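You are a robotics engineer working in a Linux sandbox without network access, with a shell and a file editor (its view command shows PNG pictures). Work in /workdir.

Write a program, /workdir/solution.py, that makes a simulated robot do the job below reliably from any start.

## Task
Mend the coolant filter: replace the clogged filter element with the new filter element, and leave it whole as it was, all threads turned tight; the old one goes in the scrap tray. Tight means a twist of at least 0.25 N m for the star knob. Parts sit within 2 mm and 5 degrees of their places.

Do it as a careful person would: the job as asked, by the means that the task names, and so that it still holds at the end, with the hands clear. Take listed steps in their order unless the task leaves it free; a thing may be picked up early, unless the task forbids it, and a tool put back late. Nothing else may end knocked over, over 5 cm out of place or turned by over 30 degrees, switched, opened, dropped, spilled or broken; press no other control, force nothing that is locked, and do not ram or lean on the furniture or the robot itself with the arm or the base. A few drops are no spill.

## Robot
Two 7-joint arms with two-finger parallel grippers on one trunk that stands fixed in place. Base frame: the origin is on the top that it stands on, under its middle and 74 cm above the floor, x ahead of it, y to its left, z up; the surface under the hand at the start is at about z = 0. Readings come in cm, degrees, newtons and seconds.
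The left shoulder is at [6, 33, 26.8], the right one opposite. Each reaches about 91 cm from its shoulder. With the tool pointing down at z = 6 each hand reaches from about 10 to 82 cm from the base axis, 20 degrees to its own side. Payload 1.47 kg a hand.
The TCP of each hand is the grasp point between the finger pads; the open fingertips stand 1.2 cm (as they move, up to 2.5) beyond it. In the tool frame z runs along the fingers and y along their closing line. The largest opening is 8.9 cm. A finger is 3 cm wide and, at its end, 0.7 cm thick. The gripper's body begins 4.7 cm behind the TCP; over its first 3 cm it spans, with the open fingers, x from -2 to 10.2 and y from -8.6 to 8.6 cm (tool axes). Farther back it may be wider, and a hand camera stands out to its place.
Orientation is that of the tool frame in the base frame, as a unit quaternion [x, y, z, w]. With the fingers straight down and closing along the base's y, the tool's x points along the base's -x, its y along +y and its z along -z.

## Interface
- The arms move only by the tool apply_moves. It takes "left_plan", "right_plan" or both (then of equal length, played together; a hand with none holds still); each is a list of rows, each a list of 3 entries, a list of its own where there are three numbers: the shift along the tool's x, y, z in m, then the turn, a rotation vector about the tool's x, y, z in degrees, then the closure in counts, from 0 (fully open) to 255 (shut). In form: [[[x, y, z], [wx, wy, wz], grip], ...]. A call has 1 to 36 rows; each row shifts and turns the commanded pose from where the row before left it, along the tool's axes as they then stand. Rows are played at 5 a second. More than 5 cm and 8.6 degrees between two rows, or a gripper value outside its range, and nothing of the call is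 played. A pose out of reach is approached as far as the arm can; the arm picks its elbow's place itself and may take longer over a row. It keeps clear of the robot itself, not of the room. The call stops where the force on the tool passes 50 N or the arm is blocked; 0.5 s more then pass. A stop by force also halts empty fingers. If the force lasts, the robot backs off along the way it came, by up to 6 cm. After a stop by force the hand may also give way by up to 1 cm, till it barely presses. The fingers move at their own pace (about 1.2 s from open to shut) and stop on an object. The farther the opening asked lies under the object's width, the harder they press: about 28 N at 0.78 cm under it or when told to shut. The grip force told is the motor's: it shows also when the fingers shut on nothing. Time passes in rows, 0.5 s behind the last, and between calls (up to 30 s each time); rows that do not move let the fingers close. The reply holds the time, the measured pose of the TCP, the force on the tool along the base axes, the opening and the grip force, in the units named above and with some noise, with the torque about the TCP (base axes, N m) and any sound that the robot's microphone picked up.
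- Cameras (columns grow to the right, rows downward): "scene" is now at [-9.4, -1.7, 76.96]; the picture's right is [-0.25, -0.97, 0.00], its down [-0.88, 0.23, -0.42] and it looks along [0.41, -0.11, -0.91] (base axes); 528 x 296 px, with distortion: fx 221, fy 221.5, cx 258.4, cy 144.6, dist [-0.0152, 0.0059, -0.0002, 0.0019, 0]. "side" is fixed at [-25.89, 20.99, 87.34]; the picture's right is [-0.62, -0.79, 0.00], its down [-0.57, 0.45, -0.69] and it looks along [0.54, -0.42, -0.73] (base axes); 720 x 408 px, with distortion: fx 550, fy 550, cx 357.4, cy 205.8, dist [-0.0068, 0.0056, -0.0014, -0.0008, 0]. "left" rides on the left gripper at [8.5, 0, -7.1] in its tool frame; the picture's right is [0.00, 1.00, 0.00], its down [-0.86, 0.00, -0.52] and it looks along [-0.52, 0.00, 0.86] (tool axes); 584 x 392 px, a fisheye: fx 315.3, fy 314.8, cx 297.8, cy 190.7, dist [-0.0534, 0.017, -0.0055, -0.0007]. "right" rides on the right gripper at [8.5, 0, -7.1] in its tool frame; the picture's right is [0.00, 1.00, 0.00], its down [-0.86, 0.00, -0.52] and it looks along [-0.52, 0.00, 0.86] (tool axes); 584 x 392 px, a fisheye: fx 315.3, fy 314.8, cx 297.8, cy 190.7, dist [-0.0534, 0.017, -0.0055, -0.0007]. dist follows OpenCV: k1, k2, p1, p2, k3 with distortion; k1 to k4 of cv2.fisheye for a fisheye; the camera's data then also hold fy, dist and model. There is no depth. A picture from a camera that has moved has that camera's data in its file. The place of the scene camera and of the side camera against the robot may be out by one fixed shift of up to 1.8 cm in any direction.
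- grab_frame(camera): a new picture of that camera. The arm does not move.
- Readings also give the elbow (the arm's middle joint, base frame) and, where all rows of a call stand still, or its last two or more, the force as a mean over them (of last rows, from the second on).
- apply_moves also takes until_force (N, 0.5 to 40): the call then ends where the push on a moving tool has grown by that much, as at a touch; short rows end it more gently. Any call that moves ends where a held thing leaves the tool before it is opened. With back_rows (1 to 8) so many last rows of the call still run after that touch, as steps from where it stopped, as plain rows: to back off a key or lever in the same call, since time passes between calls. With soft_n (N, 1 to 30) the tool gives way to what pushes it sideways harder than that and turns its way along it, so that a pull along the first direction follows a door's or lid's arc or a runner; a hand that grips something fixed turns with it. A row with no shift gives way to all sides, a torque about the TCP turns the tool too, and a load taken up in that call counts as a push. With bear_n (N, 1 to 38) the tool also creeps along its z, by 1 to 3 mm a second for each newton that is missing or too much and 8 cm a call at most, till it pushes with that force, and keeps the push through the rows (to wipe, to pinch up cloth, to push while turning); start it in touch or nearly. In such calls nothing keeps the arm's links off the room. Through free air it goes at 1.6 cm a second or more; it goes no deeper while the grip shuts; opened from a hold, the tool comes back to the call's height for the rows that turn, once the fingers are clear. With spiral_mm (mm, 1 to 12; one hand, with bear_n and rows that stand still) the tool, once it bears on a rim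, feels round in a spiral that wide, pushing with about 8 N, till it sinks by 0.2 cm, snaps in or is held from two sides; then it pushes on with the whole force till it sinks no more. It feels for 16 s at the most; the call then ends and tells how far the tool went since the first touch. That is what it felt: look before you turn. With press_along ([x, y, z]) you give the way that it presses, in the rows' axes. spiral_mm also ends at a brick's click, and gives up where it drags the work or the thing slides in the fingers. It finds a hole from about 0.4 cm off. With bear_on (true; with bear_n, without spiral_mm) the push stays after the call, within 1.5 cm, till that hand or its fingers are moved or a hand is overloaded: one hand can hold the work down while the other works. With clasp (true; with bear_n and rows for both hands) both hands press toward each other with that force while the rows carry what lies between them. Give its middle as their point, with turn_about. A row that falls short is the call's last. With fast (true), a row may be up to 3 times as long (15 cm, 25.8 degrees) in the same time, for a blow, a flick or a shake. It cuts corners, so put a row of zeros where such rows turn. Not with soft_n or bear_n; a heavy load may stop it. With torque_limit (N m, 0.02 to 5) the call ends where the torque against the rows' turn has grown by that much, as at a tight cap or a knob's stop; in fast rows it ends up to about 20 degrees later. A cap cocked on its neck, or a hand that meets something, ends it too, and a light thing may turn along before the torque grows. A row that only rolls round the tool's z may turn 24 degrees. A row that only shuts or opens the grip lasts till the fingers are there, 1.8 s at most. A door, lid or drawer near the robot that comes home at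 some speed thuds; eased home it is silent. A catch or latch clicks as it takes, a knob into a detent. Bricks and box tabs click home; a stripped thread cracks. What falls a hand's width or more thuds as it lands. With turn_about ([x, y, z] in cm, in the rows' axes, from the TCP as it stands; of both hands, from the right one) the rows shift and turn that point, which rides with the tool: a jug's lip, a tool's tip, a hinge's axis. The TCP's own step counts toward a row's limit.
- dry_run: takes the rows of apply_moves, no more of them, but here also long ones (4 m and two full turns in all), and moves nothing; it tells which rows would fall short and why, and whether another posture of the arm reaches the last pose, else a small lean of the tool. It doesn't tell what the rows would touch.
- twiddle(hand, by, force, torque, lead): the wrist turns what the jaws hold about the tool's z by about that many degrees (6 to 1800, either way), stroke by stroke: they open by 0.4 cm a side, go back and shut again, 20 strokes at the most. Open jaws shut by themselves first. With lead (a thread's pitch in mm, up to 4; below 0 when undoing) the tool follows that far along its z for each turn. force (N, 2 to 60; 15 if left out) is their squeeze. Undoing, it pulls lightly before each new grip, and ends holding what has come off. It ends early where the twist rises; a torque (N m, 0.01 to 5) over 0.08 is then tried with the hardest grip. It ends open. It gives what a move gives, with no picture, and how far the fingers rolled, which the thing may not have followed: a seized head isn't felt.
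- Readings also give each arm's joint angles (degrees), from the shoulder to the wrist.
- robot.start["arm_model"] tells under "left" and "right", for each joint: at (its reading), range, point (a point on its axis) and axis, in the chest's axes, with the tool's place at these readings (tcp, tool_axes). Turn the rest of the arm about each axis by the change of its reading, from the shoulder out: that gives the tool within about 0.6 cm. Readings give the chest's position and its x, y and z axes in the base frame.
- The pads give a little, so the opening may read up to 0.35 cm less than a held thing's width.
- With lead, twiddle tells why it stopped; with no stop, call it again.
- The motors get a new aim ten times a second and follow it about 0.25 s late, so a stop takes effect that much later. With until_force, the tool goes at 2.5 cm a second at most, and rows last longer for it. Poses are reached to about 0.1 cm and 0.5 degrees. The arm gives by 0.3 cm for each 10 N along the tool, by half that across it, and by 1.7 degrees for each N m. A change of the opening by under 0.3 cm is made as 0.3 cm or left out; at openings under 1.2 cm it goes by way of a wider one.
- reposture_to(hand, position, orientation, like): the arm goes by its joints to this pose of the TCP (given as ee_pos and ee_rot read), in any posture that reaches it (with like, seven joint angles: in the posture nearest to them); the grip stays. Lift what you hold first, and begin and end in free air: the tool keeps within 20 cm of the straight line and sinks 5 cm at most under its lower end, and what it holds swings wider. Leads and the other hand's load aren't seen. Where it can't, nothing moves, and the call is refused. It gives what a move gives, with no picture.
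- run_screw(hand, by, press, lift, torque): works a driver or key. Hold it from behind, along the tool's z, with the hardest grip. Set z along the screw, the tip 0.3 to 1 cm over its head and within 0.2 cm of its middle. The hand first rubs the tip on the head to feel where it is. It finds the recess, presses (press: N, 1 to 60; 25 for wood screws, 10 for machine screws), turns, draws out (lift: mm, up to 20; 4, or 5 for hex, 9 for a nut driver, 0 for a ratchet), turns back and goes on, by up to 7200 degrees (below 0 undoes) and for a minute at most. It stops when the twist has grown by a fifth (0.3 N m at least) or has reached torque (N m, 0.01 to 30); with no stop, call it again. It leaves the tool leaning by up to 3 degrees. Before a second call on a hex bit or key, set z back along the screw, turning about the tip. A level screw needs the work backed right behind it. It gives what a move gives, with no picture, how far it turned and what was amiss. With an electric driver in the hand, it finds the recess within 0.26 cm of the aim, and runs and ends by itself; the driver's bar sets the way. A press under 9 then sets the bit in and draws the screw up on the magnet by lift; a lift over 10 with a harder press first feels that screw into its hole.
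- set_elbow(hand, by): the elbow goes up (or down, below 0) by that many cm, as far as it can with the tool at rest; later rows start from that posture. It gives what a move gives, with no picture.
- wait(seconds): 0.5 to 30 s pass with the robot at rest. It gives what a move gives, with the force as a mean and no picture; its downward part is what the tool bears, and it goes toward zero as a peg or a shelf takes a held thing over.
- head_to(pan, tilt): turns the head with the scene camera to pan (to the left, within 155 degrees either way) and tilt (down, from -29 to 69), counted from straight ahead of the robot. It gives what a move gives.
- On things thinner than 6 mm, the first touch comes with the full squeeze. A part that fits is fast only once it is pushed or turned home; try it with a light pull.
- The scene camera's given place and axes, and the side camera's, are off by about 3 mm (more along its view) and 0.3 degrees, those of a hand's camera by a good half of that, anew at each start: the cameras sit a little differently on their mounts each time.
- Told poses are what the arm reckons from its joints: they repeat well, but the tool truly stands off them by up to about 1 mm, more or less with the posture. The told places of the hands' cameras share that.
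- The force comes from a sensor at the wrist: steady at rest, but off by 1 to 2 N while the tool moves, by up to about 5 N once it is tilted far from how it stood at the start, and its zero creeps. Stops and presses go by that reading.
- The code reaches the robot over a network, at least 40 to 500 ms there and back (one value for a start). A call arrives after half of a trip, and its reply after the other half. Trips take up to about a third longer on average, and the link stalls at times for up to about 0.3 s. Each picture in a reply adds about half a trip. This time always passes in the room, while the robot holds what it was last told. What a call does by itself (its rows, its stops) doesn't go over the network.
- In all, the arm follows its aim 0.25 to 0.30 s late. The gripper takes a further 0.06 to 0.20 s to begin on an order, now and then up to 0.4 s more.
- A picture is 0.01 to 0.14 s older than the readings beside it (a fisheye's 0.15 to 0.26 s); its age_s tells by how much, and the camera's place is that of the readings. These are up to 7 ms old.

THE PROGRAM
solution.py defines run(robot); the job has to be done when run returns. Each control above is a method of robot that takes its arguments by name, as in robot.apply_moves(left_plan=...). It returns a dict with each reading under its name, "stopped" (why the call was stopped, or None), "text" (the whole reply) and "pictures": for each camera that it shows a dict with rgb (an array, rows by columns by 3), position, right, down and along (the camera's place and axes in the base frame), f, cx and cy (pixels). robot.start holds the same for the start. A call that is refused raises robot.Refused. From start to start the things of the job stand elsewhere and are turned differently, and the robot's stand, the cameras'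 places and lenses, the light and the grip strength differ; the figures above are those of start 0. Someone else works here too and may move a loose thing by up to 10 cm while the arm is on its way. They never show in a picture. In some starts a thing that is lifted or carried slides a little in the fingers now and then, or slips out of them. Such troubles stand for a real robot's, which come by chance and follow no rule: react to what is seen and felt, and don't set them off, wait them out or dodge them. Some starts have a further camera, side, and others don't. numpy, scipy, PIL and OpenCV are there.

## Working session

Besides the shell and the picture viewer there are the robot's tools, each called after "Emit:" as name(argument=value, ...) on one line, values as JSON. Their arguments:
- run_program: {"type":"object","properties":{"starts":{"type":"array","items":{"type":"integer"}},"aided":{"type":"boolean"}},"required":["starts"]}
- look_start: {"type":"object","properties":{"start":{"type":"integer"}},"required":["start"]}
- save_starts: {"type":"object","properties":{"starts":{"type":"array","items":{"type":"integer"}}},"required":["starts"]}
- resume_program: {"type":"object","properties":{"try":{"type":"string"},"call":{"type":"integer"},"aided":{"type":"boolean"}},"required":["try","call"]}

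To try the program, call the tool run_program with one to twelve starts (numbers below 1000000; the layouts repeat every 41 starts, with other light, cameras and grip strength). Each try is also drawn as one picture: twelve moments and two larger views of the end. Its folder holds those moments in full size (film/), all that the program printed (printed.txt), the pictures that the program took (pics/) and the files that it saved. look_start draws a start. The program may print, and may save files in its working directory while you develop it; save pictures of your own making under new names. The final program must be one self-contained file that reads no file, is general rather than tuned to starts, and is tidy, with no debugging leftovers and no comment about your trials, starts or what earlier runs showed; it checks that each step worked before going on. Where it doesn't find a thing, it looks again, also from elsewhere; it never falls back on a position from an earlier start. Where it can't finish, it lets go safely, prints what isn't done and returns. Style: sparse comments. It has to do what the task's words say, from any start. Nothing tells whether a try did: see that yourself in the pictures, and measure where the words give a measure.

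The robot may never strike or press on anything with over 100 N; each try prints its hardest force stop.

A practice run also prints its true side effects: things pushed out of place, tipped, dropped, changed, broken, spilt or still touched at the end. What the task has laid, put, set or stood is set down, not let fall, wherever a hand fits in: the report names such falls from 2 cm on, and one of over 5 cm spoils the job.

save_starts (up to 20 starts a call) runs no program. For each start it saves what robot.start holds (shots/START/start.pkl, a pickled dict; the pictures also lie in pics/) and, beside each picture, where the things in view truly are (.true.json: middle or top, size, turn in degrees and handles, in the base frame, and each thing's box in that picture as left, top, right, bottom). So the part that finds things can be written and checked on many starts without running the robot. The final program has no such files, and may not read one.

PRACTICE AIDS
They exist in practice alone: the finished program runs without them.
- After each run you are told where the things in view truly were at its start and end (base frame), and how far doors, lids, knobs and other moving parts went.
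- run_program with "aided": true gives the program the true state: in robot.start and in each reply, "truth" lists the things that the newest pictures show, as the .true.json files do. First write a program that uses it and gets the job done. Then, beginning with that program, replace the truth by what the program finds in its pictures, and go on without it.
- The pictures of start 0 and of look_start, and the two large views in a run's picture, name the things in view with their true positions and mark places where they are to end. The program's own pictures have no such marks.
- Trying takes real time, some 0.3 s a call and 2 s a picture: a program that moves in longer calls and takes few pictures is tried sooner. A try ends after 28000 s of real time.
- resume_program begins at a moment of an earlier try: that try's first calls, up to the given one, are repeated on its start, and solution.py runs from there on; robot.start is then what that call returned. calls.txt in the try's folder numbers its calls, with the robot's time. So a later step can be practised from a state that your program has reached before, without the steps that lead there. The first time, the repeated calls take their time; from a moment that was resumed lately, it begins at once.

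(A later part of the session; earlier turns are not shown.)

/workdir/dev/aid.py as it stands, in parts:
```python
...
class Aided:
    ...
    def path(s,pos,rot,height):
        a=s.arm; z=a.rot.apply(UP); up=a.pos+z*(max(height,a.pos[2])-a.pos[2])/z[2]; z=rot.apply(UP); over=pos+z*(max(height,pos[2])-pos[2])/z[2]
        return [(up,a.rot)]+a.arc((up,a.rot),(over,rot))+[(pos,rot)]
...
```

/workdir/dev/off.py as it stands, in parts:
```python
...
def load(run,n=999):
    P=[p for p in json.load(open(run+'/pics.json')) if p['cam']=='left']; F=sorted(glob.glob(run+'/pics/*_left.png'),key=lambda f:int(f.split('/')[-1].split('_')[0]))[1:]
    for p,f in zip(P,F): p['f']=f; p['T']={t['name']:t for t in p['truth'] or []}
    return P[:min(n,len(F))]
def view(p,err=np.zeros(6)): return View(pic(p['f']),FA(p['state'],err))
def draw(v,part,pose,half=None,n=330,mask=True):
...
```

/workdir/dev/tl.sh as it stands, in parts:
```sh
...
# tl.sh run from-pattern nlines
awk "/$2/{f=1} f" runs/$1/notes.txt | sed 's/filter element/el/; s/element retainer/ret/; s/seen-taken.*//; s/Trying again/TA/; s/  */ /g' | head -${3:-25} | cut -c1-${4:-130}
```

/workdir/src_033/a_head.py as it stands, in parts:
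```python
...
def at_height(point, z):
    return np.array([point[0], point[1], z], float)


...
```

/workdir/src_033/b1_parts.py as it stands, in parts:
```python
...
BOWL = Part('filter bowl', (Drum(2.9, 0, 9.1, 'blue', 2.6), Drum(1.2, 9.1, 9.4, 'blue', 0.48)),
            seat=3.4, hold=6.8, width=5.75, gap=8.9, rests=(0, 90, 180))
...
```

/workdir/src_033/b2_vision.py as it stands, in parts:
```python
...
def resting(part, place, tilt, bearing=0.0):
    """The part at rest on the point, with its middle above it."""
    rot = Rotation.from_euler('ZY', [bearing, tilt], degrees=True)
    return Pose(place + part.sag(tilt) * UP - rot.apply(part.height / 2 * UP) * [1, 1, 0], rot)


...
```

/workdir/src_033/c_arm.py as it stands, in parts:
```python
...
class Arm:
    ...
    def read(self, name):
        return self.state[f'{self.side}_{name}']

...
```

Emit:
run_program(starts=[190,167,166,169,191,170,174,175,194,195,196,197], aided=true)

```text
start 190: the program ran to its end; ended at 1337 s after 679 calls; force stops 0; side effects: none; picture: runs/033_start190/film.png
truly, at the start (base frame, cm): new filter element middle [3.2, -9.6, 3.2], turned 73.0 degrees; filter bowl middle [19.5, -0.5, 8.1], turned -90.0 degrees; sealing collar middle [19.5, -0.5, 13.2], turned -90.0 degrees; star knob middle [19.5, -0.5, 14.8], turned -90.0 degrees; filter scrap top [27.0, -15.6, 0.4], turned -76.0 degrees; leaflet middle [55.5, -16.3, 13.3], turned -88.0 degrees; white plug middle [42.9, -42.5, 0.6], turned -90.0 degrees; white air tube middle [28.5, -42.3, 0.4]; red plug middle [42.9, -48.0, 0.6], turned -90.0 degrees; scrap tray middle [27.0, -15.6, 1.5], turned -76.0 degrees; red air tube middle [28.5, -47.8, 0.4]; yellow plug middle [42.9, -53.5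, 0.6], turned -90.0 degrees; yellow air tube middle [28.5, -53.3, 0.4]; white plug middle [14.1, -42.5, 0.6], turned -90.0 degrees; red plug middle [14.1, -48.0, 0.6], turned -90.0 degrees
truly, at the end (base frame, cm): new filter element middle [19.5, -0.5, 7.3], turned 84.0 degrees; filter bowl middle [19.5, -0.5, 8.1], turned 26.0 degrees; sealing collar middle [19.5, -0.4, 13.2], turned -96.0 degrees; star knob middle [19.5, -0.5, 14.8], turned -108.0 degrees; clogged filter element middle [27.5, -16.0, 3.6], turned -89.0 degrees; filter scrap top [27.0, -15.7, 0.4], turned -76.0 degrees; scrap tray middle [27.0, -15.7, 1.5], turned -76.0 degrees; leaflet middle [55.5, -16.3, 13.3], turned -88.0 degrees; white air tube middle [28.5, -42.3, 0.4]; white plug middle [14.1, -42.5, 0.6], turned -90.0 degrees; white plug middle [42.9, -42.5, 0.6], turned -90.0 degrees; red air tube middle [28.5, -47.8, 0.4]
Trying again: the left arm could not go on
Trying again: the left arm could not go on
Trying again: the left arm could not go on
The filter has its new element, and the knob is tight at 0.38 N m.

start 167: the program ran to its end; ended at 1525 s after 892 calls; force stops 0; side effects: none; picture: runs/033_start167/film.png
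truly, at the start (base frame, cm): new filter element middle [6.6, -18.3, 3.2], turned 2.0 degrees; filter bowl middle [19.5, -0.5, 8.1], turned -90.0 degrees; sealing collar middle [19.5, -0.5, 13.2], turned -90.0 degrees; star knob middle [19.5, -0.5, 14.8], turned -90.0 degrees; filter scrap top [27.4, -20.3, 0.4], turned -88.0 degrees; leaflet middle [52.6, -2.1, 13.3], turned -96.0 degrees; scrap tray middle [27.4, -20.3, 1.5], turned -88.0 degrees; white air tube middle [28.5, -42.3, 0.4]; white plug middle [42.9, -42.5, 0.6], turned -90.0 degrees; red air tube middle [28.5, -47.8, 0.4]; red plug middle [42.9, -48.0, 0.6], turned -90.0 degrees; yellow air tube middle [28.5, -53.3, 0.4]; yellow plug middle [42.9, -53.5, 0.6], turned -90.0 degrees
truly, at the end (base frame, cm): new filter element middle [19.5, -0.5, 7.3], turned 69.0 degrees; filter bowl middle [19.5, -0.5, 8.1], turned -138.0 degrees; sealing collar middle [19.5, -0.5, 13.2], turned -8.0 degrees; star knob middle [19.5, -0.5, 14.8], turned 20.0 degrees; clogged filter element middle [27.4, -20.5, 3.6], turned -88.0 degrees; filter scrap top [27.4, -20.3, 0.4], turned -88.0 degrees; scrap tray middle [27.4, -20.3, 1.5], turned -88.0 degrees; leaflet middle [52.9, -5.6, 13.3], turned -97.0 degrees; white air tube middle [28.5, -42.3, 0.4]; white plug middle [14.1, -42.5, 0.6], turned -90.0 degrees; white plug middle [42.9, -42.5, 0.6], turned -90.0 degrees; red air tube middle [28.5, -47.8, 0.4]; red plug middle [14.1, -48.0, 0.6], turned -90.0 degrees; red plug middle [42.9, -48.0, 0.6], turned -90.0 degrees
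Trying again: stopped in row 18 (left hand): the held thing left the tool
Trying again: the left arm could not go on
Trying again: the left arm could not go on
Trying again: stopped in row 26 (left hand): the arm was blocked (forearm on something outside)
Trying again: the left arm could not go on
Trying again: the filter bowl slipped out
Trying again: the left arm could not go on
Trying again: the sealing collar slipped out
The filter has its new element, and the knob is tight at 0.36 N m.

start 166: the program ran to its end; ended at 1194 s after 588 calls; force stops 0; side effects: filter clogged was dropped, not set down; picture: runs/033_start166/film.png
truly, at the start (base frame, cm): new filter element middle [10.6, 55.0, 3.2], turned 61.0 degrees; filter bowl middle [29.5, 49.5, 8.1], turned -90.0 degrees; sealing collar middle [29.5, 49.5, 13.2], turned -90.0 degrees; star knob middle [29.5, 49.5, 14.8], turned -90.0 degrees; filter scrap top [22.3, 27.9, 0.4], turned -123.0 degrees; leaflet middle [60.9, 46.7, 13.3], turned -93.0 degrees; white plug middle [24.1, 7.5, 0.6], turned -90.0 degrees; red plug middle [24.1, 2.0, 0.6], turned -90.0 degrees; red air tube middle [38.5, 2.2, 0.4]; white air tube middle [38.5, 7.7, 0.4]; yellow plug middle [24.1, -3.5, 0.6], turned -90.0 degrees; yellow air tube middle [38.5, -3.3, 0.4]; scrap tray middle [22.3, 27.9, 1.5], turned -123.0 degrees; white plug middle [52.9, 7.5, 0.6], turned -90.0 degrees; red plug middle [52.9, 2.0, 0.6], turned -90.0 degrees
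truly, at the end (base frame, cm): new filter element middle [29.5, 49.5, 7.3], turned 18.0 degrees; filter bowl middle [29.5, 49.5, 8.1], turned -92.0 degrees; sealing collar middle [29.5, 49.4, 13.2], turned -94.0 degrees; star knob middle [29.5, 49.5, 14.8], turned -156.0 degrees; clogged filter element middle [19.3, 25.1, 2.6], turned 57.0 degrees; filter scrap top [22.3, 27.9, 0.4], turned -123.0 degrees; scrap tray middle [22.3, 27.9, 1.5], turned -123.0 degrees; white air tube middle [38.5, 7.7, 0.4]; white plug middle [24.1, 7.5, 0.6], turned -90.0 degrees; red air tube middle [38.5, 2.2, 0.4]; red plug middle [24.1, 2.0, 0.6], turned -90.0 degrees; white plug middle [52.9, 7.5, 0.6], turned -90.0 degrees; yellow air tube middle [38.5, -3.3, 0.4]; leaflet middle [61.9, 46.8, 13.3], turned -91.0 degrees; yellow plug middle [24.1, -3.5, 0.6], turned -90.0 degrees; red plug middle [52.9, 2.0, 0.6], turned -90.0 degrees
Trying again: stopped in row 5 (left hand): the held thing left the tool
Trying again: the left arm could not go on
Trying again: the left arm could not go on
Trying again: the left arm could not go on
Trying again: stopped in row 13 (left hand): the held thing left the tool
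The filter has its new element, and the knob is tight at 0.38 N m.

start 169: the program ran to its end; ended at 1012 s after 528 calls; force stops 0; side effects: none; picture: runs/033_start169/film.png
truly, at the start (base frame, cm): new filter element middle [23.4, -12.6, 3.2], turned -51.0 degrees; filter bowl middle [14.5, -10.5, 8.1], turned -90.0 degrees; sealing collar middle [14.5, -10.5, 13.2], turned -90.0 degrees; star knob middle [14.5, -10.5, 14.8], turned -90.0 degrees; filter scrap top [24.4, -28.6, 0.4], turned -96.0 degrees; leaflet middle [48.3, -28.5, 13.3], turned -94.0 degrees; white plug middle [37.9, -52.5, 0.6], turned -90.0 degrees; white air tube middle [23.5, -52.3, 0.4]; red plug middle [37.9, -58.0, 0.6], turned -90.0 degrees; red air tube middle [23.5, -57.8, 0.4]
truly, at the end (base frame, cm): new filter element middle [14.5, -10.6, 7.3], turned -59.0 degrees; filter bowl middle [14.5, -10.5, 8.1], turned -90.0 degrees; sealing collar middle [14.5, -10.5, 13.2], turned -100.0 degrees; star knob middle [14.5, -10.5, 14.8], turned 24.0 degrees; clogged filter element middle [24.5, -29.0, 3.6], turned -85.0 degrees; filter scrap top [24.4, -28.7, 0.4], turned -96.0 degrees; scrap tray middle [24.4, -28.7, 1.5], turned -96.0 degrees; leaflet middle [48.3, -28.5, 13.3], turned -94.0 degrees; white air tube middle [23.5, -52.3, 0.4]
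Trying again: the left arm could not go on
Trying again: the left arm could not go on
Trying again: the left arm could not go on
The filter has its new element, and the knob is tight at 0.43 N m.

start 191: the program ran to its end; ended at 532 s after 305 calls; force stops 0; side effects: none; picture: runs/033_start191/film.png
truly, at the start (base frame, cm): new filter element middle [11.1, -11.7, 3.2], turned -162.0 degrees; filter bowl middle [19.5, -0.5, 8.1], turned -90.0 degrees; sealing collar middle [19.5, -0.5, 13.2], turned -90.0 degrees; star knob middle [19.5, -0.5, 14.8], turned -90.0 degrees; filter scrap top [27.6, -17.4, 0.4], turned -100.0 degrees; white plug middle [42.9, -42.5, 0.6], turned -90.0 degrees; red plug middle [42.9, -48.0, 0.6], turned -90.0 degrees; yellow plug middle [42.9, -53.5, 0.6], turned -90.0 degrees; white air tube middle [28.5, -42.3, 0.4]; red air tube middle [28.5, -47.8, 0.4]; leaflet middle [51.0, -5.6, 13.3], turned -87.0 degrees; yellow air tube middle [28.5, -53.3, 0.4]; tube chart middle [57.3, -69.5, 13.3], turned -90.0 degrees; white plug middle [14.1, -42.5, 0.6], turned -90.0 degrees; red plug middle [14.1, -48.0, 0.6], turned -90.0 degrees; scrap tray middle [27.6, -17.4, 1.5], turned -100.0 degrees
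truly, at the end (base frame, cm): new filter element middle [19.5, -0.5, 7.3], turned -146.0 degrees; element retainer middle [19.5, -0.5, 11.0], turned -60.0 degrees; filter bowl middle [47.1, 11.3, 3.2], turned 135.0 degrees; sealing collar middle [31.0, 5.9, 0.4], turned -61.0 degrees; star knob middle [38.2, -13.7, 1.5], turned 1.0 degrees; clogged filter element middle [28.0, -18.1, 3.6], turned -89.0 degrees; filter scrap top [27.7, -17.5, 0.4], turned -100.0 degrees; scrap tray middle [27.7, -17.5, 1.5], turned -100.0 degrees; leaflet middle [50.3, -6.4, 13.3], turned -84.0 degrees
Trying again: the left arm could not go on
Trying again: the left arm could not go on
Stopped: cannot find the filter bowl
Not done: fit the filter bowl; fit the sealing collar; fit the star knob; check that the clogged element is in

start 170: the program ran to its end; ended at 1633 s after 930 calls; force stops 0; side effects: none; picture: runs/033_start170/film.png
truly, at the start (base frame, cm): new filter element middle [6.9, -16.0, 3.2], turned -37.0 degrees; filter bowl middle [19.5, -0.5, 8.1], turned -90.0 degrees; sealing collar middle [19.5, -0.5, 13.2], turned -90.0 degrees; star knob middle [19.5, -0.5, 14.8], turned -90.0 degrees; filter scrap top [25.4, -19.5, 0.4], turned -118.0 degrees; leaflet middle [51.2, 4.3, 13.3], turned -77.0 degrees; scrap tray middle [25.4, -19.5, 1.5], turned -118.0 degrees; red plug middle [42.9, -48.0, 0.6], turned -90.0 degrees; white plug middle [42.9, -42.5, 0.6], turned -90.0 degrees; yellow plug middle [42.9, -53.5, 0.6], turned -90.0 degrees; tube chart middle [57.3, -69.5, 13.3], turned -90.0 degrees; red air tube middle [28.5, -47.8, 0.4]; white air tube middle [28.5, -42.3, 0.4]; yellow air tube middle [28.5, -53.3, 0.4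]
truly, at the end (base frame, cm): 
Trying again: the left arm could not go on
Trying again: the left arm could not go on
Trying again: the left arm could not go on
CAP reached

start 174: the program ran to its end; ended at 956 s after 475 calls; force stops 0; side effects: none; picture: runs/033_start174/film.png
truly, at the start (base frame, cm): new filter element middle [19.6, -12.5, 3.2], turned -105.0 degrees; filter bowl middle [29.5, -10.5, 8.1], turned -90.0 degrees; sealing collar middle [29.5, -10.5, 13.2], turned -90.0 degrees; star knob middle [29.5, -10.5, 14.8], turned -90.0 degrees; filter scrap top [21.9, -29.1, 0.4], turned 94.0 degrees; white plug middle [24.1, -52.5, 0.6], turned -90.0 degrees; white air tube middle [38.5, -52.3, 0.4]
truly, at the end (base frame, cm): new filter element middle [29.5, -10.5, 7.3], turned -96.0 degrees; filter bowl middle [29.5, -10.5, 8.1], turned -91.0 degrees; sealing collar middle [29.4, -10.6, 13.2], turned -91.0 degrees; star knob middle [29.5, -10.5, 14.8], turned 97.0 degrees; clogged filter element middle [21.5, -29.6, 3.6], turned -105.0 degrees; filter scrap top [21.9, -29.2, 0.4], turned 94.0 degrees; scrap tray middle [21.9, -29.2, 1.5], turned 94.0 degrees; white plug middle [24.1, -52.5, 0.6], turned -90.0 degrees
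Trying again: the left arm could not go on
Trying again: the left arm could not go on
The filter has its new element, and the knob is tight at 0.35 N m.

start 175: the program ran to its end; ended at 1617 s after 846 calls; force stops 0; side effects: filter knob is still touched; picture: runs/033_start175/film.png
truly, at the start (base frame, cm): new filter element middle [10.3, -13.8, 3.2], turned -79.0 degrees; filter bowl middle [24.5, -5.5, 8.1], turned -90.0 degrees; sealing collar middle [24.5, -5.5, 13.2], turned -90.0 degrees; star knob middle [24.5, -5.5, 14.8], turned -90.0 degrees; filter scrap top [25.4, -26.3, 0.4], turned -105.0 degrees; leaflet middle [55.1, -6.0, 13.3], turned -74.0 degrees; scrap tray middle [25.4, -26.3, 1.5], turned -105.0 degrees; white air tube middle [33.5, -47.3, 0.4]; white plug middle [19.1, -47.5, 0.6], turned -90.0 degrees; red air tube middle [33.5, -52.8, 0.4]
truly, at the end (base frame, cm): new filter element middle [24.5, -5.5, 7.3], turned -55.0 degrees; filter bowl middle [24.5, -5.5, 8.1], turned -116.0 degrees; sealing collar middle [24.5, -5.5, 13.2], turned -87.0 degrees; star knob middle [24.5, -5.5, 15.2], turned 97.0 degrees; clogged filter element middle [25.5, -26.5, 3.6], turned -97.0 degrees; filter scrap top [25.3, -26.4, 0.4], turned -105.0 degrees; scrap tray middle [25.3, -26.4, 1.5], turned -105.0 degrees; leaflet middle [55.1, -6.0, 13.3], turned -74.0 degrees; white air tube middle [31.1, -41.4, 0.4]; white plug middle [18.1, -45.6, 0.6], turned -57.0 degrees
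Trying again: the left arm could not go on
Trying again: the left arm could not go on
Trying again: the left arm could not go on
Trying again: the star knob is out of reach
Trying again: the left arm could not go on
Trying again: the left arm could not go on
CAP reached

start 194: the program ran to its end; ended at 1620 s after 947 calls; force stops 0; side effects: none; picture: runs/033_start194/film.png
truly, at the start (base frame, cm): new filter element middle [11.7, -6.4, 3.2], turned 150.0 degrees; filter bowl middle [24.5, -5.5, 8.1], turned -90.0 degrees; sealing collar middle [24.5, -5.5, 13.2], turned -90.0 degrees; star knob middle [24.5, -5.5, 14.8], turned -90.0 degrees; filter scrap top [22.8, -22.6, 0.4], turned -125.0 degrees; leaflet middle [50.9, -16.6, 13.3], turned -83.0 degrees; white air tube middle [33.5, -47.3, 0.4]; red air tube middle [33.5, -52.8, 0.4]; white plug middle [47.9, -47.5, 0.6], turned -90.0 degrees; red plug middle [47.9, -53.0, 0.6], turned -90.0 degrees; yellow air tube middle [33.5, -58.3, 0.4]; white plug middle [19.1, -47.5, 0.6], turned -90.0 degrees; yellow plug middle [47.9, -58.5, 0.6], turned -90.0 degrees
truly, at the end (base frame, cm): new filter element middle [24.5, -5.5, 7.3], turned 176.0 degrees; filter bowl middle [24.5, -5.5, 8.1], turned -90.0 degrees; sealing collar middle [24.4, -5.6, 13.2], turned -87.0 degrees; star knob middle [11.2, -25.2, 1.3], turned -23.0 degrees; clogged filter element middle [23.0, -23.1, 3.6], turned -93.0 degrees; filter scrap top [22.8, -22.7, 0.4], turned -125.0 degrees; scrap tray middle [22.8, -22.7, 1.5], turned -125.0 degrees; leaflet middle [50.1, -15.5, 13.3], turned -79.0 degrees; white plug middle [19.1, -47.5, 0.6], turned -90.0 degrees
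 fingers met something
Trying again: element retainer: the fingers met something
Trying again: element retainer: the fingers met something
Trying again: stopped in row 8 (left hand): the held thing left the tool
Trying again: the left arm could not go on
Trying again: star knob: the fingers met something
Trying again: the star knob is out of reach
Trying again: star knob: the fingers met something
Trying again: the star knob is out of reach
Trying again: the left arm could not go on
CAP reached

start 195: the program ran to its end; ended at 1075 s after 535 calls; force stops 0; side effects: none; picture: runs/033_start195/film.png
truly, at the start (base frame, cm): new filter element middle [16.5, 30.1, 3.2], turned 157.0 degrees; filter bowl middle [29.5, 49.5, 8.1], turned -90.0 degrees; sealing collar middle [29.5, 49.5, 13.2], turned -90.0 degrees; star knob middle [29.5, 49.5, 14.8], turned -90.0 degrees; filter scrap top [30.4, 29.1, 0.4], turned -104.0 degrees; leaflet middle [56.8, 47.1, 13.3], turned -98.0 degrees; tube chart middle [67.4, -19.5, 13.3], turned -90.0 degrees; scrap tray middle [30.4, 29.1, 1.5], turned -104.0 degrees
truly, at the end (base frame, cm): new filter element middle [29.5, 49.5, 7.3], turned 132.0 degrees; filter bowl middle [29.5, 49.5, 8.1], turned -89.0 degrees; sealing collar middle [29.5, 49.5, 13.2], turned -93.0 degrees; star knob middle [29.5, 49.5, 14.8], turned -125.0 degrees; clogged filter element middle [29.9, 28.8, 3.6], turned -152.0 degrees; filter scrap top [30.6, 29.1, 0.4], turned -104.0 degrees; scrap tray middle [30.6, 29.1, 1.5], turned -104.0 degrees; white air tube middle [38.5, 7.7, 0.4]; leaflet middle [57.7, 47.1, 13.3], turned -96.0 degrees; white plug middle [24.1, 7.5, 0.6], turned -90.0 degrees;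 red air tube middle [38.5, 2.2, 0.4]; white plug middle [52.9, 7.5, 0.6], turned -90.0 degrees; red plug middle [24.1, 2.0, 0.6], turned -90.0 degrees; red plug middle [52.9, 2.0, 0.6], turned -90.0 degrees; yellow air tube middle [38.5, -3.3, 0.4]; yellow plug middle [24.1, -3.5, 0.6], turned -90.0 degrees
Trying again: the left arm could not go on
Trying again: the left arm could not go on
Trying again: the left arm could not go on
The filter has its new element, and the knob is tight at 0.36 N m.

start 196: the program ran to its end; ended at 1037 s after 487 calls; force stops 0; side effects: none; picture: runs/033_start196/film.png
truly, at the start (base frame, cm): new filter element middle [9.6, -21.7, 3.2], turned 80.0 degrees; filter bowl middle [24.5, -5.5, 8.1], turned -90.0 degrees; sealing collar middle [24.5, -5.5, 13.2], turned -90.0 degrees; star knob middle [24.5, -5.5, 14.8], turned -90.0 degrees; filter scrap top [26.0, -24.0, 0.4], turned -91.0 degrees; leaflet middle [52.6, -2.9, 13.3], turned -79.0 degrees; yellow plug middle [19.1, -58.5, 0.6], turned -90.0 degrees; red plug middle [19.1, -53.0, 0.6], turned -90.0 degrees; yellow air tube middle [33.5, -58.3, 0.4]; white plug middle [19.1, -47.5, 0.6], turned -90.0 degrees; scrap tray middle [26.0, -24.0, 1.5], turned -91.0 degrees; red air tube middle [33.5, -52.8, 0.4]
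truly, at the end (base frame, cm): new filter element middle [24.5, -5.5, 7.3], turned -79.0 degrees; filter bowl middle [24.5, -5.5, 8.1], turned -45.0 degrees; sealing collar middle [24.5, -5.5, 13.2], turned -107.0 degrees; star knob middle [24.5, -5.5, 14.8], turned 22.0 degrees; clogged filter element middle [27.8, -24.4, 3.6], turned 5.0 degrees; filter scrap top [25.9, -25.0, 0.4], turned -94.0 degrees; scrap tray middle [25.9, -25.0, 1.5], turned -94.0 degrees; leaflet middle [52.8, -2.8, 13.3], turned -79.0 degrees; white plug middle [19.1, -47.5, 0.6], turned -90.0 degrees; white air tube middle [33.5, -47.3, 0.4]; red plug middle [19.1, -53.0, 0.6], turned -90.0 degrees
Trying again: the left arm could not go on
Trying again: the left arm could not go on
Trying again: the left arm could not go on
The filter has its new element, and the knob is tight at 0.35 N m.

start 197: the program ran to its end; ended at 1124 s after 562 calls; force stops 0; side effects: none; picture: runs/033_start197/film.png
truly, at the start (base frame, cm): new filter element middle [14.7, -14.9, 3.2], turned 103.0 degrees; filter bowl middle [19.5, -0.5, 8.1], turned -90.0 degrees; sealing collar middle [19.5, -0.5, 13.2], turned -90.0 degrees; star knob middle [19.5, -0.5, 14.8], turned -90.0 degrees; filter scrap top [29.8, -14.4, 0.4], turned -98.0 degrees; leaflet middle [55.8, -14.0, 13.3], turned -85.0 degrees; scrap tray middle [29.8, -14.4, 1.5], turned -98.0 degrees; white plug middle [42.9, -42.5, 0.6], turned -90.0 degrees; white air tube middle [28.5, -42.3, 0.4]; red plug middle [42.9, -48.0, 0.6], turned -90.0 degrees; red air tube middle [28.5, -47.8, 0.4]
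truly, at the end (base frame, cm): new filter element middle [19.5, -0.5, 7.3], turned 115.0 degrees; filter bowl middle [19.5, -0.5, 8.1], turned -169.0 degrees; sealing collar middle [19.6, -0.5, 13.2], turned 173.0 degrees; star knob middle [19.5, -0.5, 14.8], turned 99.0 degrees; clogged filter element middle [30.5, -14.5, 3.6], turned -85.0 degrees; filter scrap top [29.9, -14.4, 0.4], turned -98.0 degrees; scrap tray middle [29.9, -14.4, 1.5], turned -98.0 degrees; leaflet middle [57.8, -14.1, 13.3], turned -89.0 degrees; white air tube middle [28.5, -42.3, 0.4]; white plug middle [42.9, -42.5, 0.6], turned -90.0 degrees; white plug middle [14.1, -42.5, 0.6], turned -90.0 degrees; red air tube middle [28.5, -47.8, 0.4]
Trying again: the left arm could not go on
Trying again: the left arm could not go on
Trying again: the left arm could not go on
The filter has its new element, and the knob is tight at 0.35 N m.
```

```bash
cd /workdir; for s in 170 194 175 191 167; do echo "== $s $(grep STEP runs/033_start$s/notes.txt | sed 's/.*t\([0-9]*\)\] STEP \([0-9]*\).*/\2:\1/' | tr '\n' ' ')"; done; echo 191; awk '/STEP 8/{f=1} f' runs/033_start191/notes.txt | cut -c1-140 | head -20; echo 170; grep -E "STEP|DROP|seek|took|Trying|move" runs/033_start170/notes.txt | tail -48 | cut -c1-125 | sed 's/seen-taken.*//'
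```

```text
== 170 0:0 1:32 2:150 3:176 4:237 5:268 6:302 7:335 8:649 
== 194 0:0 1:33 2:165 3:196 4:232 5:267 6:308 7:564 8:1134 9:1174 10:1212 
== 175 0:0 1:39 2:238 3:269 4:306 5:341 6:381 7:421 8:463 9:673 10:710 
== 191 0:0 1:33 2:160 3:188 4:253 5:286 6:322 7:358 8:391 
== 167 0:0 1:32 2:158 3:185 4:253 5:289 6:391 7:429 8:462 9:1167 10:1377 11:1509 
191
[224 t391] STEP 8 fit the filter bowl  real 804
[225 t391]     move 48.6 polar [ 39. -55.   4. -77.   0.] overhang -18
[228 t397]   confirm filter bowl True [27.72 -0.29  2.94] err [0.02 0.01 0.14] tilt 86/90
[235 t407]   took filter bowl w 5.67 [27.71 -0.27  2.94] err [-0.59 -0.67  0.04] tilt 86/90 seen-taken [0. 0. 0.] 0.0
[237 t410]     move 15.2 polar [48. -6.  4. 77. -4.] overhang -12
[241 t427] DROP filter bowl at [53.45 27.75 24.44]
Trying again: the left arm could not go on
[255 t453]   inspect filter bowl [48.18 12.68  4.7 ] -> 0.0 [48.33 12.54  4.7 ] err [1.23 1.24 1.5 ] tilt 180/90
Stopped: cannot find the filter bowl
Not done: fit the filter bowl; fit the sealing collar; fit the star knob; check that the clogged element is in the tray
[305 t532] END real 1062 {'apply_moves': 669, 'reposture_to': 7, 'dry_run': 69, 'grab_frame': 169, 'wait': 6, 'set_elbow': 14} cpu 71
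170
[374 t669]     move 13.7 polar [ 55. -55.   6.  61.  60.] overhang -32
[380 t683] DROP filter bowl at [ 37.2  -12.06  34.36]
Trying again: the left arm could not go on
[401 t720] seek filter bowl [ 23.57 -17.95   5.11] err [-0.03 -0.05  0.01] tilt 180/180
[402 t720]     move 45.3 polar [ 54. -71.   8.  30. -30.] overhang -34
[427 t771] seek filter bowl [ 23.62 -17.93   5.12] err [ 0.02 -0.03  0.02] tilt 180/180
[428 t771]     move 46.1 polar [ 54. -70.   8.  60. -30.] overhang -31
[439 t796]   took filter bowl w 5.71 [ 23.64 -17.85   5.12] err [ 0.24 -0.05  0.02] tilt 180/180 
[441 t799]     move 51.3 polar [ 44. -50.   3. 123.  60.] overhang -36
[476 t850] seek filter bowl [34.97  1.93  2.96] err [-0.03 -0.07  0.06] tilt 89/90
[477 t850]     move 9.8 polar [ 43. -48.   3. 122.  60.] overhang -35
[490 t871]   took filter bowl w 5.68 [34.87  1.77  2.96] err [-0.03 -0.33  0.06] tilt 93/90 
[492 t873]     move 11.4 polar [ 55. -55.   6. -60. -30.] overhang -33
[526 t933] seek filter bowl [ 38.14 -11.87   4.72] err [0.04 0.03 0.02] tilt 180/180
[527 t933]     move 46.0 polar [ 55. -55.   8. -60. -30.] overhang -33
[538 t956]   took filter bowl w 5.68 [ 38.09 -11.85   4.72] err [-0.01  0.05  0.02] tilt 180/180 
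[540 t959]     move 41.7 polar [ 44. -50.   3. 123.  60.] overhang -36
[575 t1016] seek filter bowl [35.02  1.9   2.9 ] err [ 0.02 -0.1  -0.  ] tilt 88/90
[576 t1016]     move 9.7 polar [ 43. -48.   3. 122.  60.] overhang -35
[589 t1037]   took filter bowl w 5.68 [34.92  1.75  2.9 ] err [-0.08 -0.25 -0.  ] tilt 91/90 
[591 t1039]     move 11.0 polar [ 55. -55.   6. -60. -30.] overhang -33
[625 t1103] seek filter bowl [ 37.97 -12.04   4.71] err [0.07 0.06 0.01] tilt 180/180
[626 t1103]     move 46.0 polar [ 56. -55.   8. -60. -30.] overhang -33
[637 t1129]   took filter bowl w 5.68 [ 37.93 -12.06   4.71] err [0.03 0.04 0.01] tilt 180/180 
[639 t1131]     move 41.7 polar [ 44. -50.   3. 123.  60.] overhang -36
[674 t1187] seek filter bowl [34.95  1.87  2.98] err [-0.05 -0.13  0.08] tilt 88/90
[675 t1187]     move 9.6 polar [ 43. -48.   3. 122.  60.] overhang -35
[688 t1208]   took filter bowl w 5.68 [34.86  1.74  2.98] err [-0.04 -0.26  0.08] tilt 92/90 
[690 t1211]     move 11.0 polar [ 56. -55.   6. -59. -30.] overhang -33
[724 t1275] seek filter bowl [ 38.02 -11.93   4.72] err [ 0.02  0.07 -6.78] tilt 180/179 (unseen)
[725 t1275]     move 46.0 polar [ 55. -55.   8. -60. -30.] overhang -33
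[736 t1301]   took filter bowl w 5.68 [ 37.99 -11.93   4.72] err [-0.01  0.07  0.02] tilt 180/180 
[738 t1303]     move 41.7 polar [ 44. -50.   3. 123.  60.] overhang -36
[774 t1362] seek filter bowl [35.04  1.86  2.86] err [-0.06 -0.14 -0.04] tilt 90/90
[775 t1362]     move 9.9 polar [ 43. -48.   3. 122.  60.] overhang -35
[788 t1381]   took filter bowl w 5.68 [35.06  1.71  2.86] err [-0.04 -0.29 -0.04] tilt 93/90 
[790 t1384]     move 11.0 polar [ 55. -55.   6. -60. -30.] overhang -33
[824 t1446] seek filter bowl [ 38.06 -12.02   4.72] err [0.06 0.08 0.02] tilt 180/180
[825 t1446]     move 46.0 polar [ 56. -55.   8. -60. -30.] overhang -33
[836 t1470]   took filter bowl w 5.68 [ 38.01 -12.06   4.72] err [0.01 0.04 0.02] tilt 180/180 
[838 t1473]     move 41.7 polar [ 44. -50.   3. 123.  59.] overhang -36
[873 t1529] seek filter bowl [35.    1.89  2.96] err [ 0.   -0.11  0.06] tilt 89/90
[874 t1529]     move 9.7 polar [ 43. -48.   3. 121.  60.] overhang -35
[885 t1547]   took filter bowl w 5.68 [34.91  1.76  2.96] err [-0.09 -0.24  0.06] tilt 91/90 
[887 t1549]     move 11.0 polar [ 55. -55.   6. -60. -30.] overhang -33
[921 t1611] seek filter bowl [ 38.04 -11.98   4.71] err [-0.06 -0.08 -6.69] tilt 180/179 (unseen)
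[923 t1615]     move 46.0 polar [ 55. -55.   8. -60. -30.] overhang -33
[931 t1633] END real 3402 {'apply_moves': 2019, 'reposture_to': 7, 'dry_run': 329, 'grab_frame': 460, 'wait': 9, 'set_elbow':
```

```bash
cd /workdir && sed -n 1,176p src/b2_vision.py; cat > dev/bw.py <<'E'
import sys; sys.path.insert(0,'dev')
exec(open('dev/off.py').read())
ims=[]
for run,lo,hi in (('runs/033_start170',566,575),('runs/033_start191',246,255)):
  for p in load(run):
    if lo<=p['n']<=hi:
        t=p['T'].get('filter bowl')
        if not t: continue
        v=view(p,np.array(p['err'])); c=np.array(t['centre']); print(p['n'],p['label'],t['centre'],t['tilt'],t.get('yaw'),[k for k in t if k not in ('name','centre','tilt','yaw')])
        ims.append(draw(v,BOWL,resting(BOWL,at_height(c,0),90,0),half=9,n=300,mask=False))
cv2.imwrite('v/bw.png',np.vstack([np.hstack((ims[i:i+4]+[ims[0]*0]*4)[:4]) for i in range(0,len(ims),4)]))
E
python3 dev/bw.py
```

```text
# ---------------------------------------------------------------- seeing

def ramp(value, width):
    return np.clip(0.5 + value / width, 0, 1).astype(np.float32)


def colour_maps(rgb):
    """How well each pixel fits each colour, judged against the green of the bench."""
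    log = np.log(cv2.GaussianBlur(rgb, (0, 0), 0.6) + 4)
    u, v, light = log[..., 0] - log[..., 1], log[..., 2] - log[..., 1], log.mean(-1)
    green = cv2.blur(np.where((abs(u - v) < 0.5) & (light > 3.4), -u - v, -1), (7, 7))
    bench = green > np.percentile(green, 93) - 0.16      # the greenest large area, whatever the camera's cast
    u, v, light = (c - np.median(c[bench]) for c in (u, v, light))
    warm, pink = u - v, u + 0.35 * v
    ungreen = ramp(pink - 0.125, 0.08)
    unlit = ramp(pink - 0.125 + 0.1 * ramp(-1.2 - light, 0.6), 0.08)     # dark faces take on some of the bench's green
    red = ramp(u - 0.65, 0.2) * ramp(v + 0.2 * u, 0.15)
    copper = np.maximum(ramp(warm - 0.42, 0.2), ramp(light - 0.4, 0.2) * ramp(warm - 0.14, 0.08)) * ungreen * (1 - red)
    return {
        'bench': (1 - ungreen) * ramp(0.32 - abs(warm), 0.1) * ramp(light + 1.4, 0.3),
        'bare': ramp(0.055 - pink, 0.04) * ramp(0.2 - abs(warm), 0.1) * ramp(0.7 - abs(light + 0.3), 0.2),
        'blue': ramp(-warm - 0.3, 0.2),
        'red': red,
        'copper': copper,
        'shiny': np.maximum(copper, 0.7 * ramp(-0.6 - light, 0.4)),
        'tan': ungreen * ramp(warm - 0.2, 0.12) * ramp(0.85 - warm, 0.2) * ramp(light + 1.2, 0.3),
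        'brown': ungreen * ramp(warm - 0.15, 0.15) * ramp(-0.8 - light, 0.4) * (1 - red),
        'white': ungreen * ramp(0.28 - abs(warm - 0.07), 0.12) * ramp(light + 0.15, 0.4),
        'grey': ungreen * ramp(0.3 - abs(warm - 0.2), 0.15) * ramp(0.2 - light, 0.3) * ramp(light + 1.9, 0.4),
        'black': unlit * ramp(0.22 - abs(warm - 0.05), 0.12) * ramp(0.15 - light, 0.3),
        'hole': ramp(-0.6 - light, 1.2),
    }


def finger_boxes(width):
    """Finger, knuckle and palm on the +y side as (x, y, z) ranges in the tool frame."""
    half, reach = width / 2, finger_reach(width)
    return (((-1.55, 1.55), (half, half + 0.8), (reach - 4, reach)),
            ((-1.55, 1.55), (half, half + 1.7), (reach - 5, reach - 1.6)),
            ((-1.8, 1.8), (half + 0.3, half + 3.6), (-6, reach - 3.6)),
            ((-2.0, 2.0), (0, 8.6), (-6, -4.4)))


class View:
    """A picture with its camera; for a hand's camera also the tool's pose and the camera's mounting error."""

    def __init__(self, picture, arm=None):
        self.rgb = np.asarray(picture['rgb'], np.float32)
        self.told = np.array(picture['position'], float), np.array([picture[k] for k in ('right', 'down', 'along')])
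        self.focal = np.array([picture['f'], picture.get('fy', picture['f'])])
        self.middle = np.array([picture['cx'], picture['cy']])
        self.dist = np.array(picture.get('dist', np.zeros(5)), float)
        self.fisheye = picture.get('model') == 'fisheye'
        self.correct(np.zeros(6) if arm is None else arm.camera_error)
        self.maps = colour_maps(self.rgb)
        self.tone = np.sqrt(cv2.GaussianBlur(self.rgb, (0, 0), 0.6) + 4)
        self.clear = np.ones(self.rgb.shape[:2], np.float32)
        if self.fisheye:
            rows, cols = np.indices(self.clear.shape)
            self.clear[np.hypot(cols - self.middle[0], rows - self.middle[1]) > 0.97 * self.focal[0]] = 0
        if arm is not None:
            self.tool = Pose(arm.pos, arm.rot)
            for box in finger_boxes(arm.width):
                corners = np.stack(np.meshgrid(*(np.linspace(*r, 4) for r in box)), -1).reshape(-1, 3)
                self.hide(corners)
                self.hide(corners * [1, -1, 1])

    def correct(self, error):
        place, axes = self.told
        self.eye = place + error[:3] @ axes
        self.axes = Rotation.from_rotvec(error[3:] @ axes).apply(axes)

    def hide(self, points):
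        """Count what lies behind the hull of these points of the tool frame as out of sight."""
        pixels = self.project(self.tool.foot + self.tool.rot.apply(points))
        hull = cv2.convexHull(np.round(pixels[pixels[:, 0] > -900]).astype(np.int32))
        cv2.fillConvexPoly(self.clear, hull, 0)
        cv2.polylines(self.clear, [hull], True, 0, 2)

    def project(self, points):
        p, k = (points - self.eye) @ self.axes.T, self.dist
        off = np.maximum(np.hypot(p[..., 0], p[..., 1]), 1e-9)
        angle = np.arctan2(off, p[..., 2])
        if self.fisheye:
            t = angle ** 2
            flat = p[..., :2] * (angle * (1 + t * (k[0] + t * (k[1] + t * (k[2] + t * k[3])))) / off)[..., None]
        else:
            x, y = (p[..., i] / np.maximum(p[..., 2], 1e-3) for i in (0, 1))
            t = np.minimum(x * x + y * y, 9)
            gain = 1 + t * (k[0] + t * (k[1] + t * k[4]))
            flat = np.stack([x * gain + 2 * k[2] * x * y + k[3] * (t + 2 * x * x),
                             y * gain + 2 * k[3] * x * y + k[2] * (t + 2 * y * y)], -1)
        pixels = flat * self.focal + self.middle
        pixels[angle > (1.45 if self.fisheye else 1.05)] = -999
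        return pixels.astype(np.float32)

    @staticmethod
    def sample(image, pixels):
        return cv2.remap(image, pixels, None, cv2.INTER_LINEAR)

    def plan_view(self, colours, points):
        """The colours' maps and what is in sight, at a grid of points."""
        pixels = self.project(points)
        clear = self.sample(self.clear, pixels)
        return np.max([self.sample(self.maps[c], pixels) for c in colours], 0) * clear, clear


def plane_grid(centre, radius, step, z):
    ticks = np.arange(-radius, radius + step / 2, step)
    return np.stack(np.meshgrid(centre[0] + ticks, centre[1] + ticks, [z], indexing='ij'), -1)[:, :, 0]


def star(drum, angle):
    """The drum's radius at these angles, in radians."""
    inward = abs((drum.lobes * angle / np.pi + 1) % 2 - 1)
    return drum.radius + bool(drum.lobes) * (0.18 - 0.36 * inward)


def cast(part, pose, eye, rays):
    """For each ray the number of the drum that it meets first: -1 for none, -2 for a bore."""
    turn = pose.rot.as_matrix()
    o, d = (eye - pose.foot) @ turn, rays @ turn
    flat = d[..., 0] ** 2 + d[..., 1] ** 2 + 1e-12
    nearest = -(o[0] * d[..., 0] + o[1] * d[..., 1]) / flat
    miss = o[0] ** 2 + o[1] ** 2 - nearest ** 2 * flat
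    rise = np.where(abs(d[..., 2]) < 1e-9, 1e-9, d[..., 2])
    first, label = np.full(flat.shape, np.inf), np.full(flat.shape, -1)
    for i, drum in enumerate(part.drums):
        half = np.sqrt(np.maximum(drum.radius ** 2 - miss, 0) / flat)
        ends = (drum.low - o[2]) / rise, (drum.high - o[2]) / rise
        enter = np.maximum(nearest - half, np.minimum(*ends))
        hit = (enter < np.minimum(nearest + half, np.maximum(*ends))) & (enter < first)
        first[hit], label[hit] = enter[hit], i
        if drum.bore:
            on_end = hit & (enter == ends[i > 0])
            label[on_end & (miss + (enter - nearest) ** 2 * flat < drum.bore ** 2)] = -2
    return label


class Patch:
    """A small square of a view round a point, on which poses of a part are scored by their colours."""

    def __init__(self, view, part, centre, margin, size=44):
        self.part, self.eye = part, view.eye
        sight = unit(centre - view.eye)
        across = unit(np.cross(sight, view.axes[1]))
        ticks = np.linspace(-1, 1, size) * (np.hypot(part.radius, part.height / 2) + margin)
        points = centre + ticks[None, :, None] * across + ticks[:, None, None] * np.cross(sight, across)
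        self.rays, pixels = points - view.eye, view.project(points)
        self.clear = view.sample(view.clear, pixels)
        self.fits = [view.sample(view.maps[d.colour], pixels) for d in part.drums]
        self.alike = np.max(self.fits, 0)
        self.bore = np.maximum(view.sample(view.maps['hole'], pixels), 0.5 * self.alike)

    def score(self, pose):
        """Near 1 where the part covers its colours and no more of them lie round it; and the share in sight."""
        label = cast(self.part, pose, self.eye, self.rays)
        covered = label != -1
        inside = covered * self.clear
        if inside.sum() < 8:
            return 0.0, 0.0
        fit = np.select([label == -2] + [label == i for i in range(len(self.fits))], [self.bore] + self.fits)
        rim = (cv2.dilate(covered.astype(np.uint8), np.ones((5, 5))) > covered) * self.clear
        value = (fit * inside).sum() / inside.sum() - 0.6 * (self.alike * rim).sum() / (rim.sum() + 1)
        return value, inside.sum() / covered.sum()


def agreement(patches, pose):
    values, shares = np.array([p.score(pose) for p in patches]).T
    return (values * shares ** 2).sum() / max((shares ** 2).sum() + 0.1, 0.6)


def likeness(part, views, pose):
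    return agreement([Patch(v, part, pose.at(part.height / 2), 0.8 * part.radius + 0.5) for v in views], pose)

566 look<look_past_load<survey<seek [35.0, 2.0, 2.9] 90 163.0 ['size', 'foot_top_z']
569 look<inspect<seek<one [35.0, 2.0, 2.9] 90 163.0 ['size', 'foot_top_z']
572 look<inspect<seek<one [35.0, 2.0, 2.9] 90 163.0 ['size', 'foot_top_z']
575 look<inspect<seek<one [35.0, 2.0, 2.9] 90 163.0 ['size', 'foot_top_z']
248 look<look_past_load<survey<seek [47.1, 11.3, 3.2] 90 135.0 ['size', 'foot_top_z']
251 look<look_past_load<survey<seek [47.1, 11.3, 3.2] 90 135.0 ['size', 'foot_top_z']
255 look<inspect<seek<one [47.1, 11.3, 3.2] 90 135.0 ['size', 'foot_top_z']
```

View /workdir/v/bw.png

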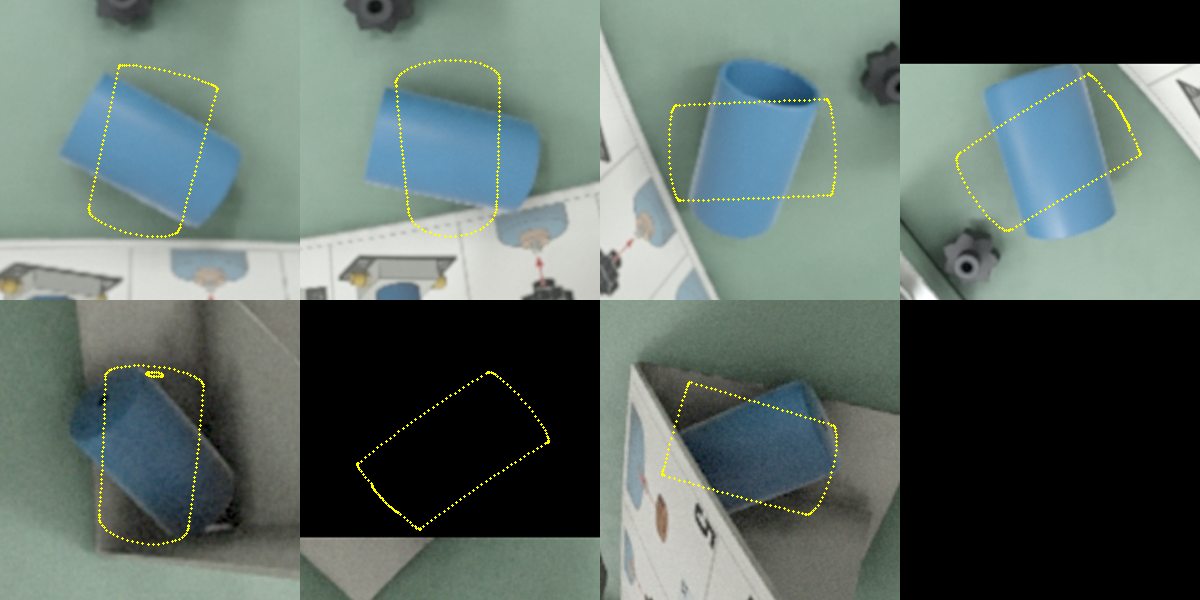

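```bash
cd /workdir && echo 194; awk '/STEP 7/{f=1} /STEP 8/{f=0} /STEP 10/{f=1} f' runs/033_start194/notes.txt | grep -E "STEP|DROP|seek|took|Trying|move" | cut -c1-112 | sed 's/seen-taken.*//; s/overhang.*//' | head -64; echo 175;  awk '/STEP 10/{f=1} f' runs/033_start175/notes.txt | grep -E "STEP|DROP|seek|took|Trying|move" | cut -c1-112 | sed 's/seen-taken.*//; s/overhang.*//' | head -44
```

```text
194
[295 t564] STEP 7 fit the element retainer  real 1173
[305 t583]   took element retainer w 2.03 [41.01 10.91  1.  ] err [-0.09 -0.09  0.  ] tilt 0/0 
[310 t592] DROP element retainer at [33.88  1.79 31.47]
Trying again: the left arm could not go on
[331 t654] seek element retainer [42.85  9.35  0.99] err [-0.05 -0.05 -0.01] tilt 180/180
[333 t658]     move 54.5 polar [ 44. -33.   3. 105. -30.] 
[345 t682]   took element retainer w 3.77 [42.81  9.29  0.99] err [-0.09 -0.01 -0.01] tilt 180/180 
[347 t684]     move 13.4 polar [ 55. -18.   3. -46.  22.] 
[377 t752] seek element retainer [58.92 14.98  1.31] err [-0.08 -0.02 -0.09] tilt 127/128
[378 t752]     move 22.9 polar [ 56. -19.   3. -52. -32.] 
Trying again: element retainer: the fingers met something
[388 t771]     move 33.5 polar [ 56. -18.   3. -54. -32.] 
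Trying again: element retainer: the fingers met something
[403 t793]     move 43.5 polar [ 56. -18.   3. -53. -32.] 
Trying again: element retainer: the fingers met something
[416 t814]     move 47.5 polar [ 56. -19.   2. -53.   0.] 
[425 t830]   took element retainer w 3.71 [58.83 15.07  1.31] err [-0.07  0.07 -0.09] tilt 129/128 
[427 t832]     move 11.3 polar [ 50. -19.   3. -15.   2.] 
Trying again: stopped in row 8 (left hand): the held thing left the tool
[451 t910] seek element retainer [61.87  2.33  1.  ] err [-0.03 -0.07 -0.  ] tilt 180/180
[452 t910]     move 55.3 polar [ 64. -29.   3. 105. -30.] 
[464 t938]   took element retainer w 3.71 [61.92  2.27  1.  ] err [ 0.02 -0.13 -0.  ] tilt 180/180 
[466 t940]     move 12.8 polar [ 49. -20.   3.  62.  22.] 
[496 t999] seek element retainer [53.31 16.75  1.31] err [ 0.01  0.05 -0.09] tilt 128/128
[497 t999]     move 22.4 polar [ 50. -19.   3.  79. -32.] 
[509 t1020]   took element retainer w 3.71 [53.19 16.45  1.31] err [-0.21 -0.25 -0.09] tilt 128/128 
[511 t1022]     move 16.5 polar [ 47. -14.   3.  62.  60.] 
[547 t1091] seek element retainer [51.09 21.68  0.98] err [-0.01 -0.02 -0.02] tilt 0/0
[558 t1116]   took element retainer w 2.12 [51.02 21.72  0.98] err [-0.08  0.02 -0.02] tilt 0/0 
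[613 t1212] STEP 10 fit the star knob  real 2398
[624 t1230]   took star knob w 3.8 [ 15.   -13.83   1.25] err [-0.    0.07 -0.05] tilt 0/0 
[629 t1241] DROP star knob at [ 18.34 -10.98  18.53]
Trying again: the left arm could not go on
[656 t1304] seek star knob [ 11.19 -25.18   1.25] err [-0.01  0.02 -0.05] tilt 180/180
[663 t1304]     move 64.4 polar [ 59. -85.   3. 135. -30.] 
Trying again: star knob: the fingers met something
Trying again: the star knob is out of reach
[784 t1431] seek star knob [ 11.18 -25.18   1.26] err [-0.02  0.02 -0.04] tilt 180/180
[791 t1431]     move 74.0 polar [ 59. -85.   3. 135. -30.] 
Trying again: star knob: the fingers met something
Trying again: the star knob is out of reach
[915 t1565] seek star knob [ 11.2  -25.17   1.25] err [ 0.    0.03 -0.05] tilt 180/180
[921 t1565]     move 78.3 polar [ 58. -85.   3. -45.  45.] 
[927 t1565]     move 10.6 polar [ 58. -85.   5. 135. -30.] 
Trying again: the left arm could not go on
[948 t1620] END real 3414 {'apply_moves': 1626, 'reposture_to': 32, 'dry_run': 730, 'grab_frame': 375, 'wait': 1
175
[347 t710] STEP 10 fit the star knob  real 1441
[348 t710]     move 46.5 polar [ 61. -54.   3. -75. -30.] 
[360 t735]   took star knob w 3.89 [ 41.75 -16.43   1.25] err [ 0.15  0.17 -0.05] tilt 180/180 
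[362 t738]     move 29.7 polar [ 41. -44.   3. -62.  60.] 
[367 t750] DROP star knob at [ 41.23 -14.58  31.43]
Trying again: the left arm could not go on
[386 t803] seek star knob [ 33.95 -50.63   1.59] err [-0.15 -0.13  0.09] tilt 47/47
[432 t803]     move 18.3 polar [ 87. -71.   6. -30.  60.] 
[455 t896] seek star knob [ 35.56 -49.8    1.25] err [ 0.06 -0.2  -0.05] tilt 0/0
[499 t896]     move 14.2 polar [ 87. -70.   5.  -0.  45.] 
[520 t999] seek star knob [ 34.35 -49.35   1.4 ] err [ 0.05 -0.05 -0.1 ] tilt 44/47
[562 t999]     move 16.7 polar [ 87. -71.   6.   0.  45.] 
[583 t1097] seek star knob [ 33.89 -44.63   1.51] err [-0.01 -0.13  0.01] tilt 52/50
Trying again: the star knob is out of reach
[634 t1166] seek star knob [ 33.88 -44.63   1.49] err [-0.02 -0.13 -0.01] tilt 52/50
[696 t1256] seek star knob [ 32.48 -40.47   1.57] err [-0.02  0.03  0.07] tilt 52/50
[698 t1256]     move 18.6 polar [ 78. -70.   3.  24.  15.] 
Trying again: the left arm could not go on
[711 t1302]     move 28.6 polar [ 78. -70.   3.   6.  30.] 
[723 t1325]   took star knob w 4.05 [ 32.67 -40.45   1.57] err [0.27 0.25 0.07] tilt 51/51 
[725 t1329]     move 15.0 polar [ 56. -59.   3. 135.  32.] 
Trying again: the left arm could not go on
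[740 t1358]     move 10.1 polar [ 53. -54.   3. 120.  60.] 
[772 t1435] seek star knob [37.31 -9.12  1.44] err [ 0.01 -0.02 -0.06] tilt 50/49
[773 t1435]     move 16.4 polar [ 52. -53.   3. -12.  15.] 
[785 t1463]   took star knob w 3.89 [37.19 -9.21  1.44] err [-0.01 -0.11 -0.06] tilt 51/49 
[787 t1465]     move 5.5 polar [ 57. -59.   3. -30. -30.] 
[818 t1543] seek star knob [ 35.04 -14.41   1.26] err [ 0.04 -0.01 -0.04] tilt 0/0
[826 t1565]   took star knob w 3.89 [ 35.02 -14.39   1.26] err [ 0.02  0.01 -0.04] tilt 0/0 
[847 t1616] END real 3402 {'apply_moves': 1610, 'reposture_to': 22, 'dry_run': 790, 'grab_frame': 339, 'wait': 1
```

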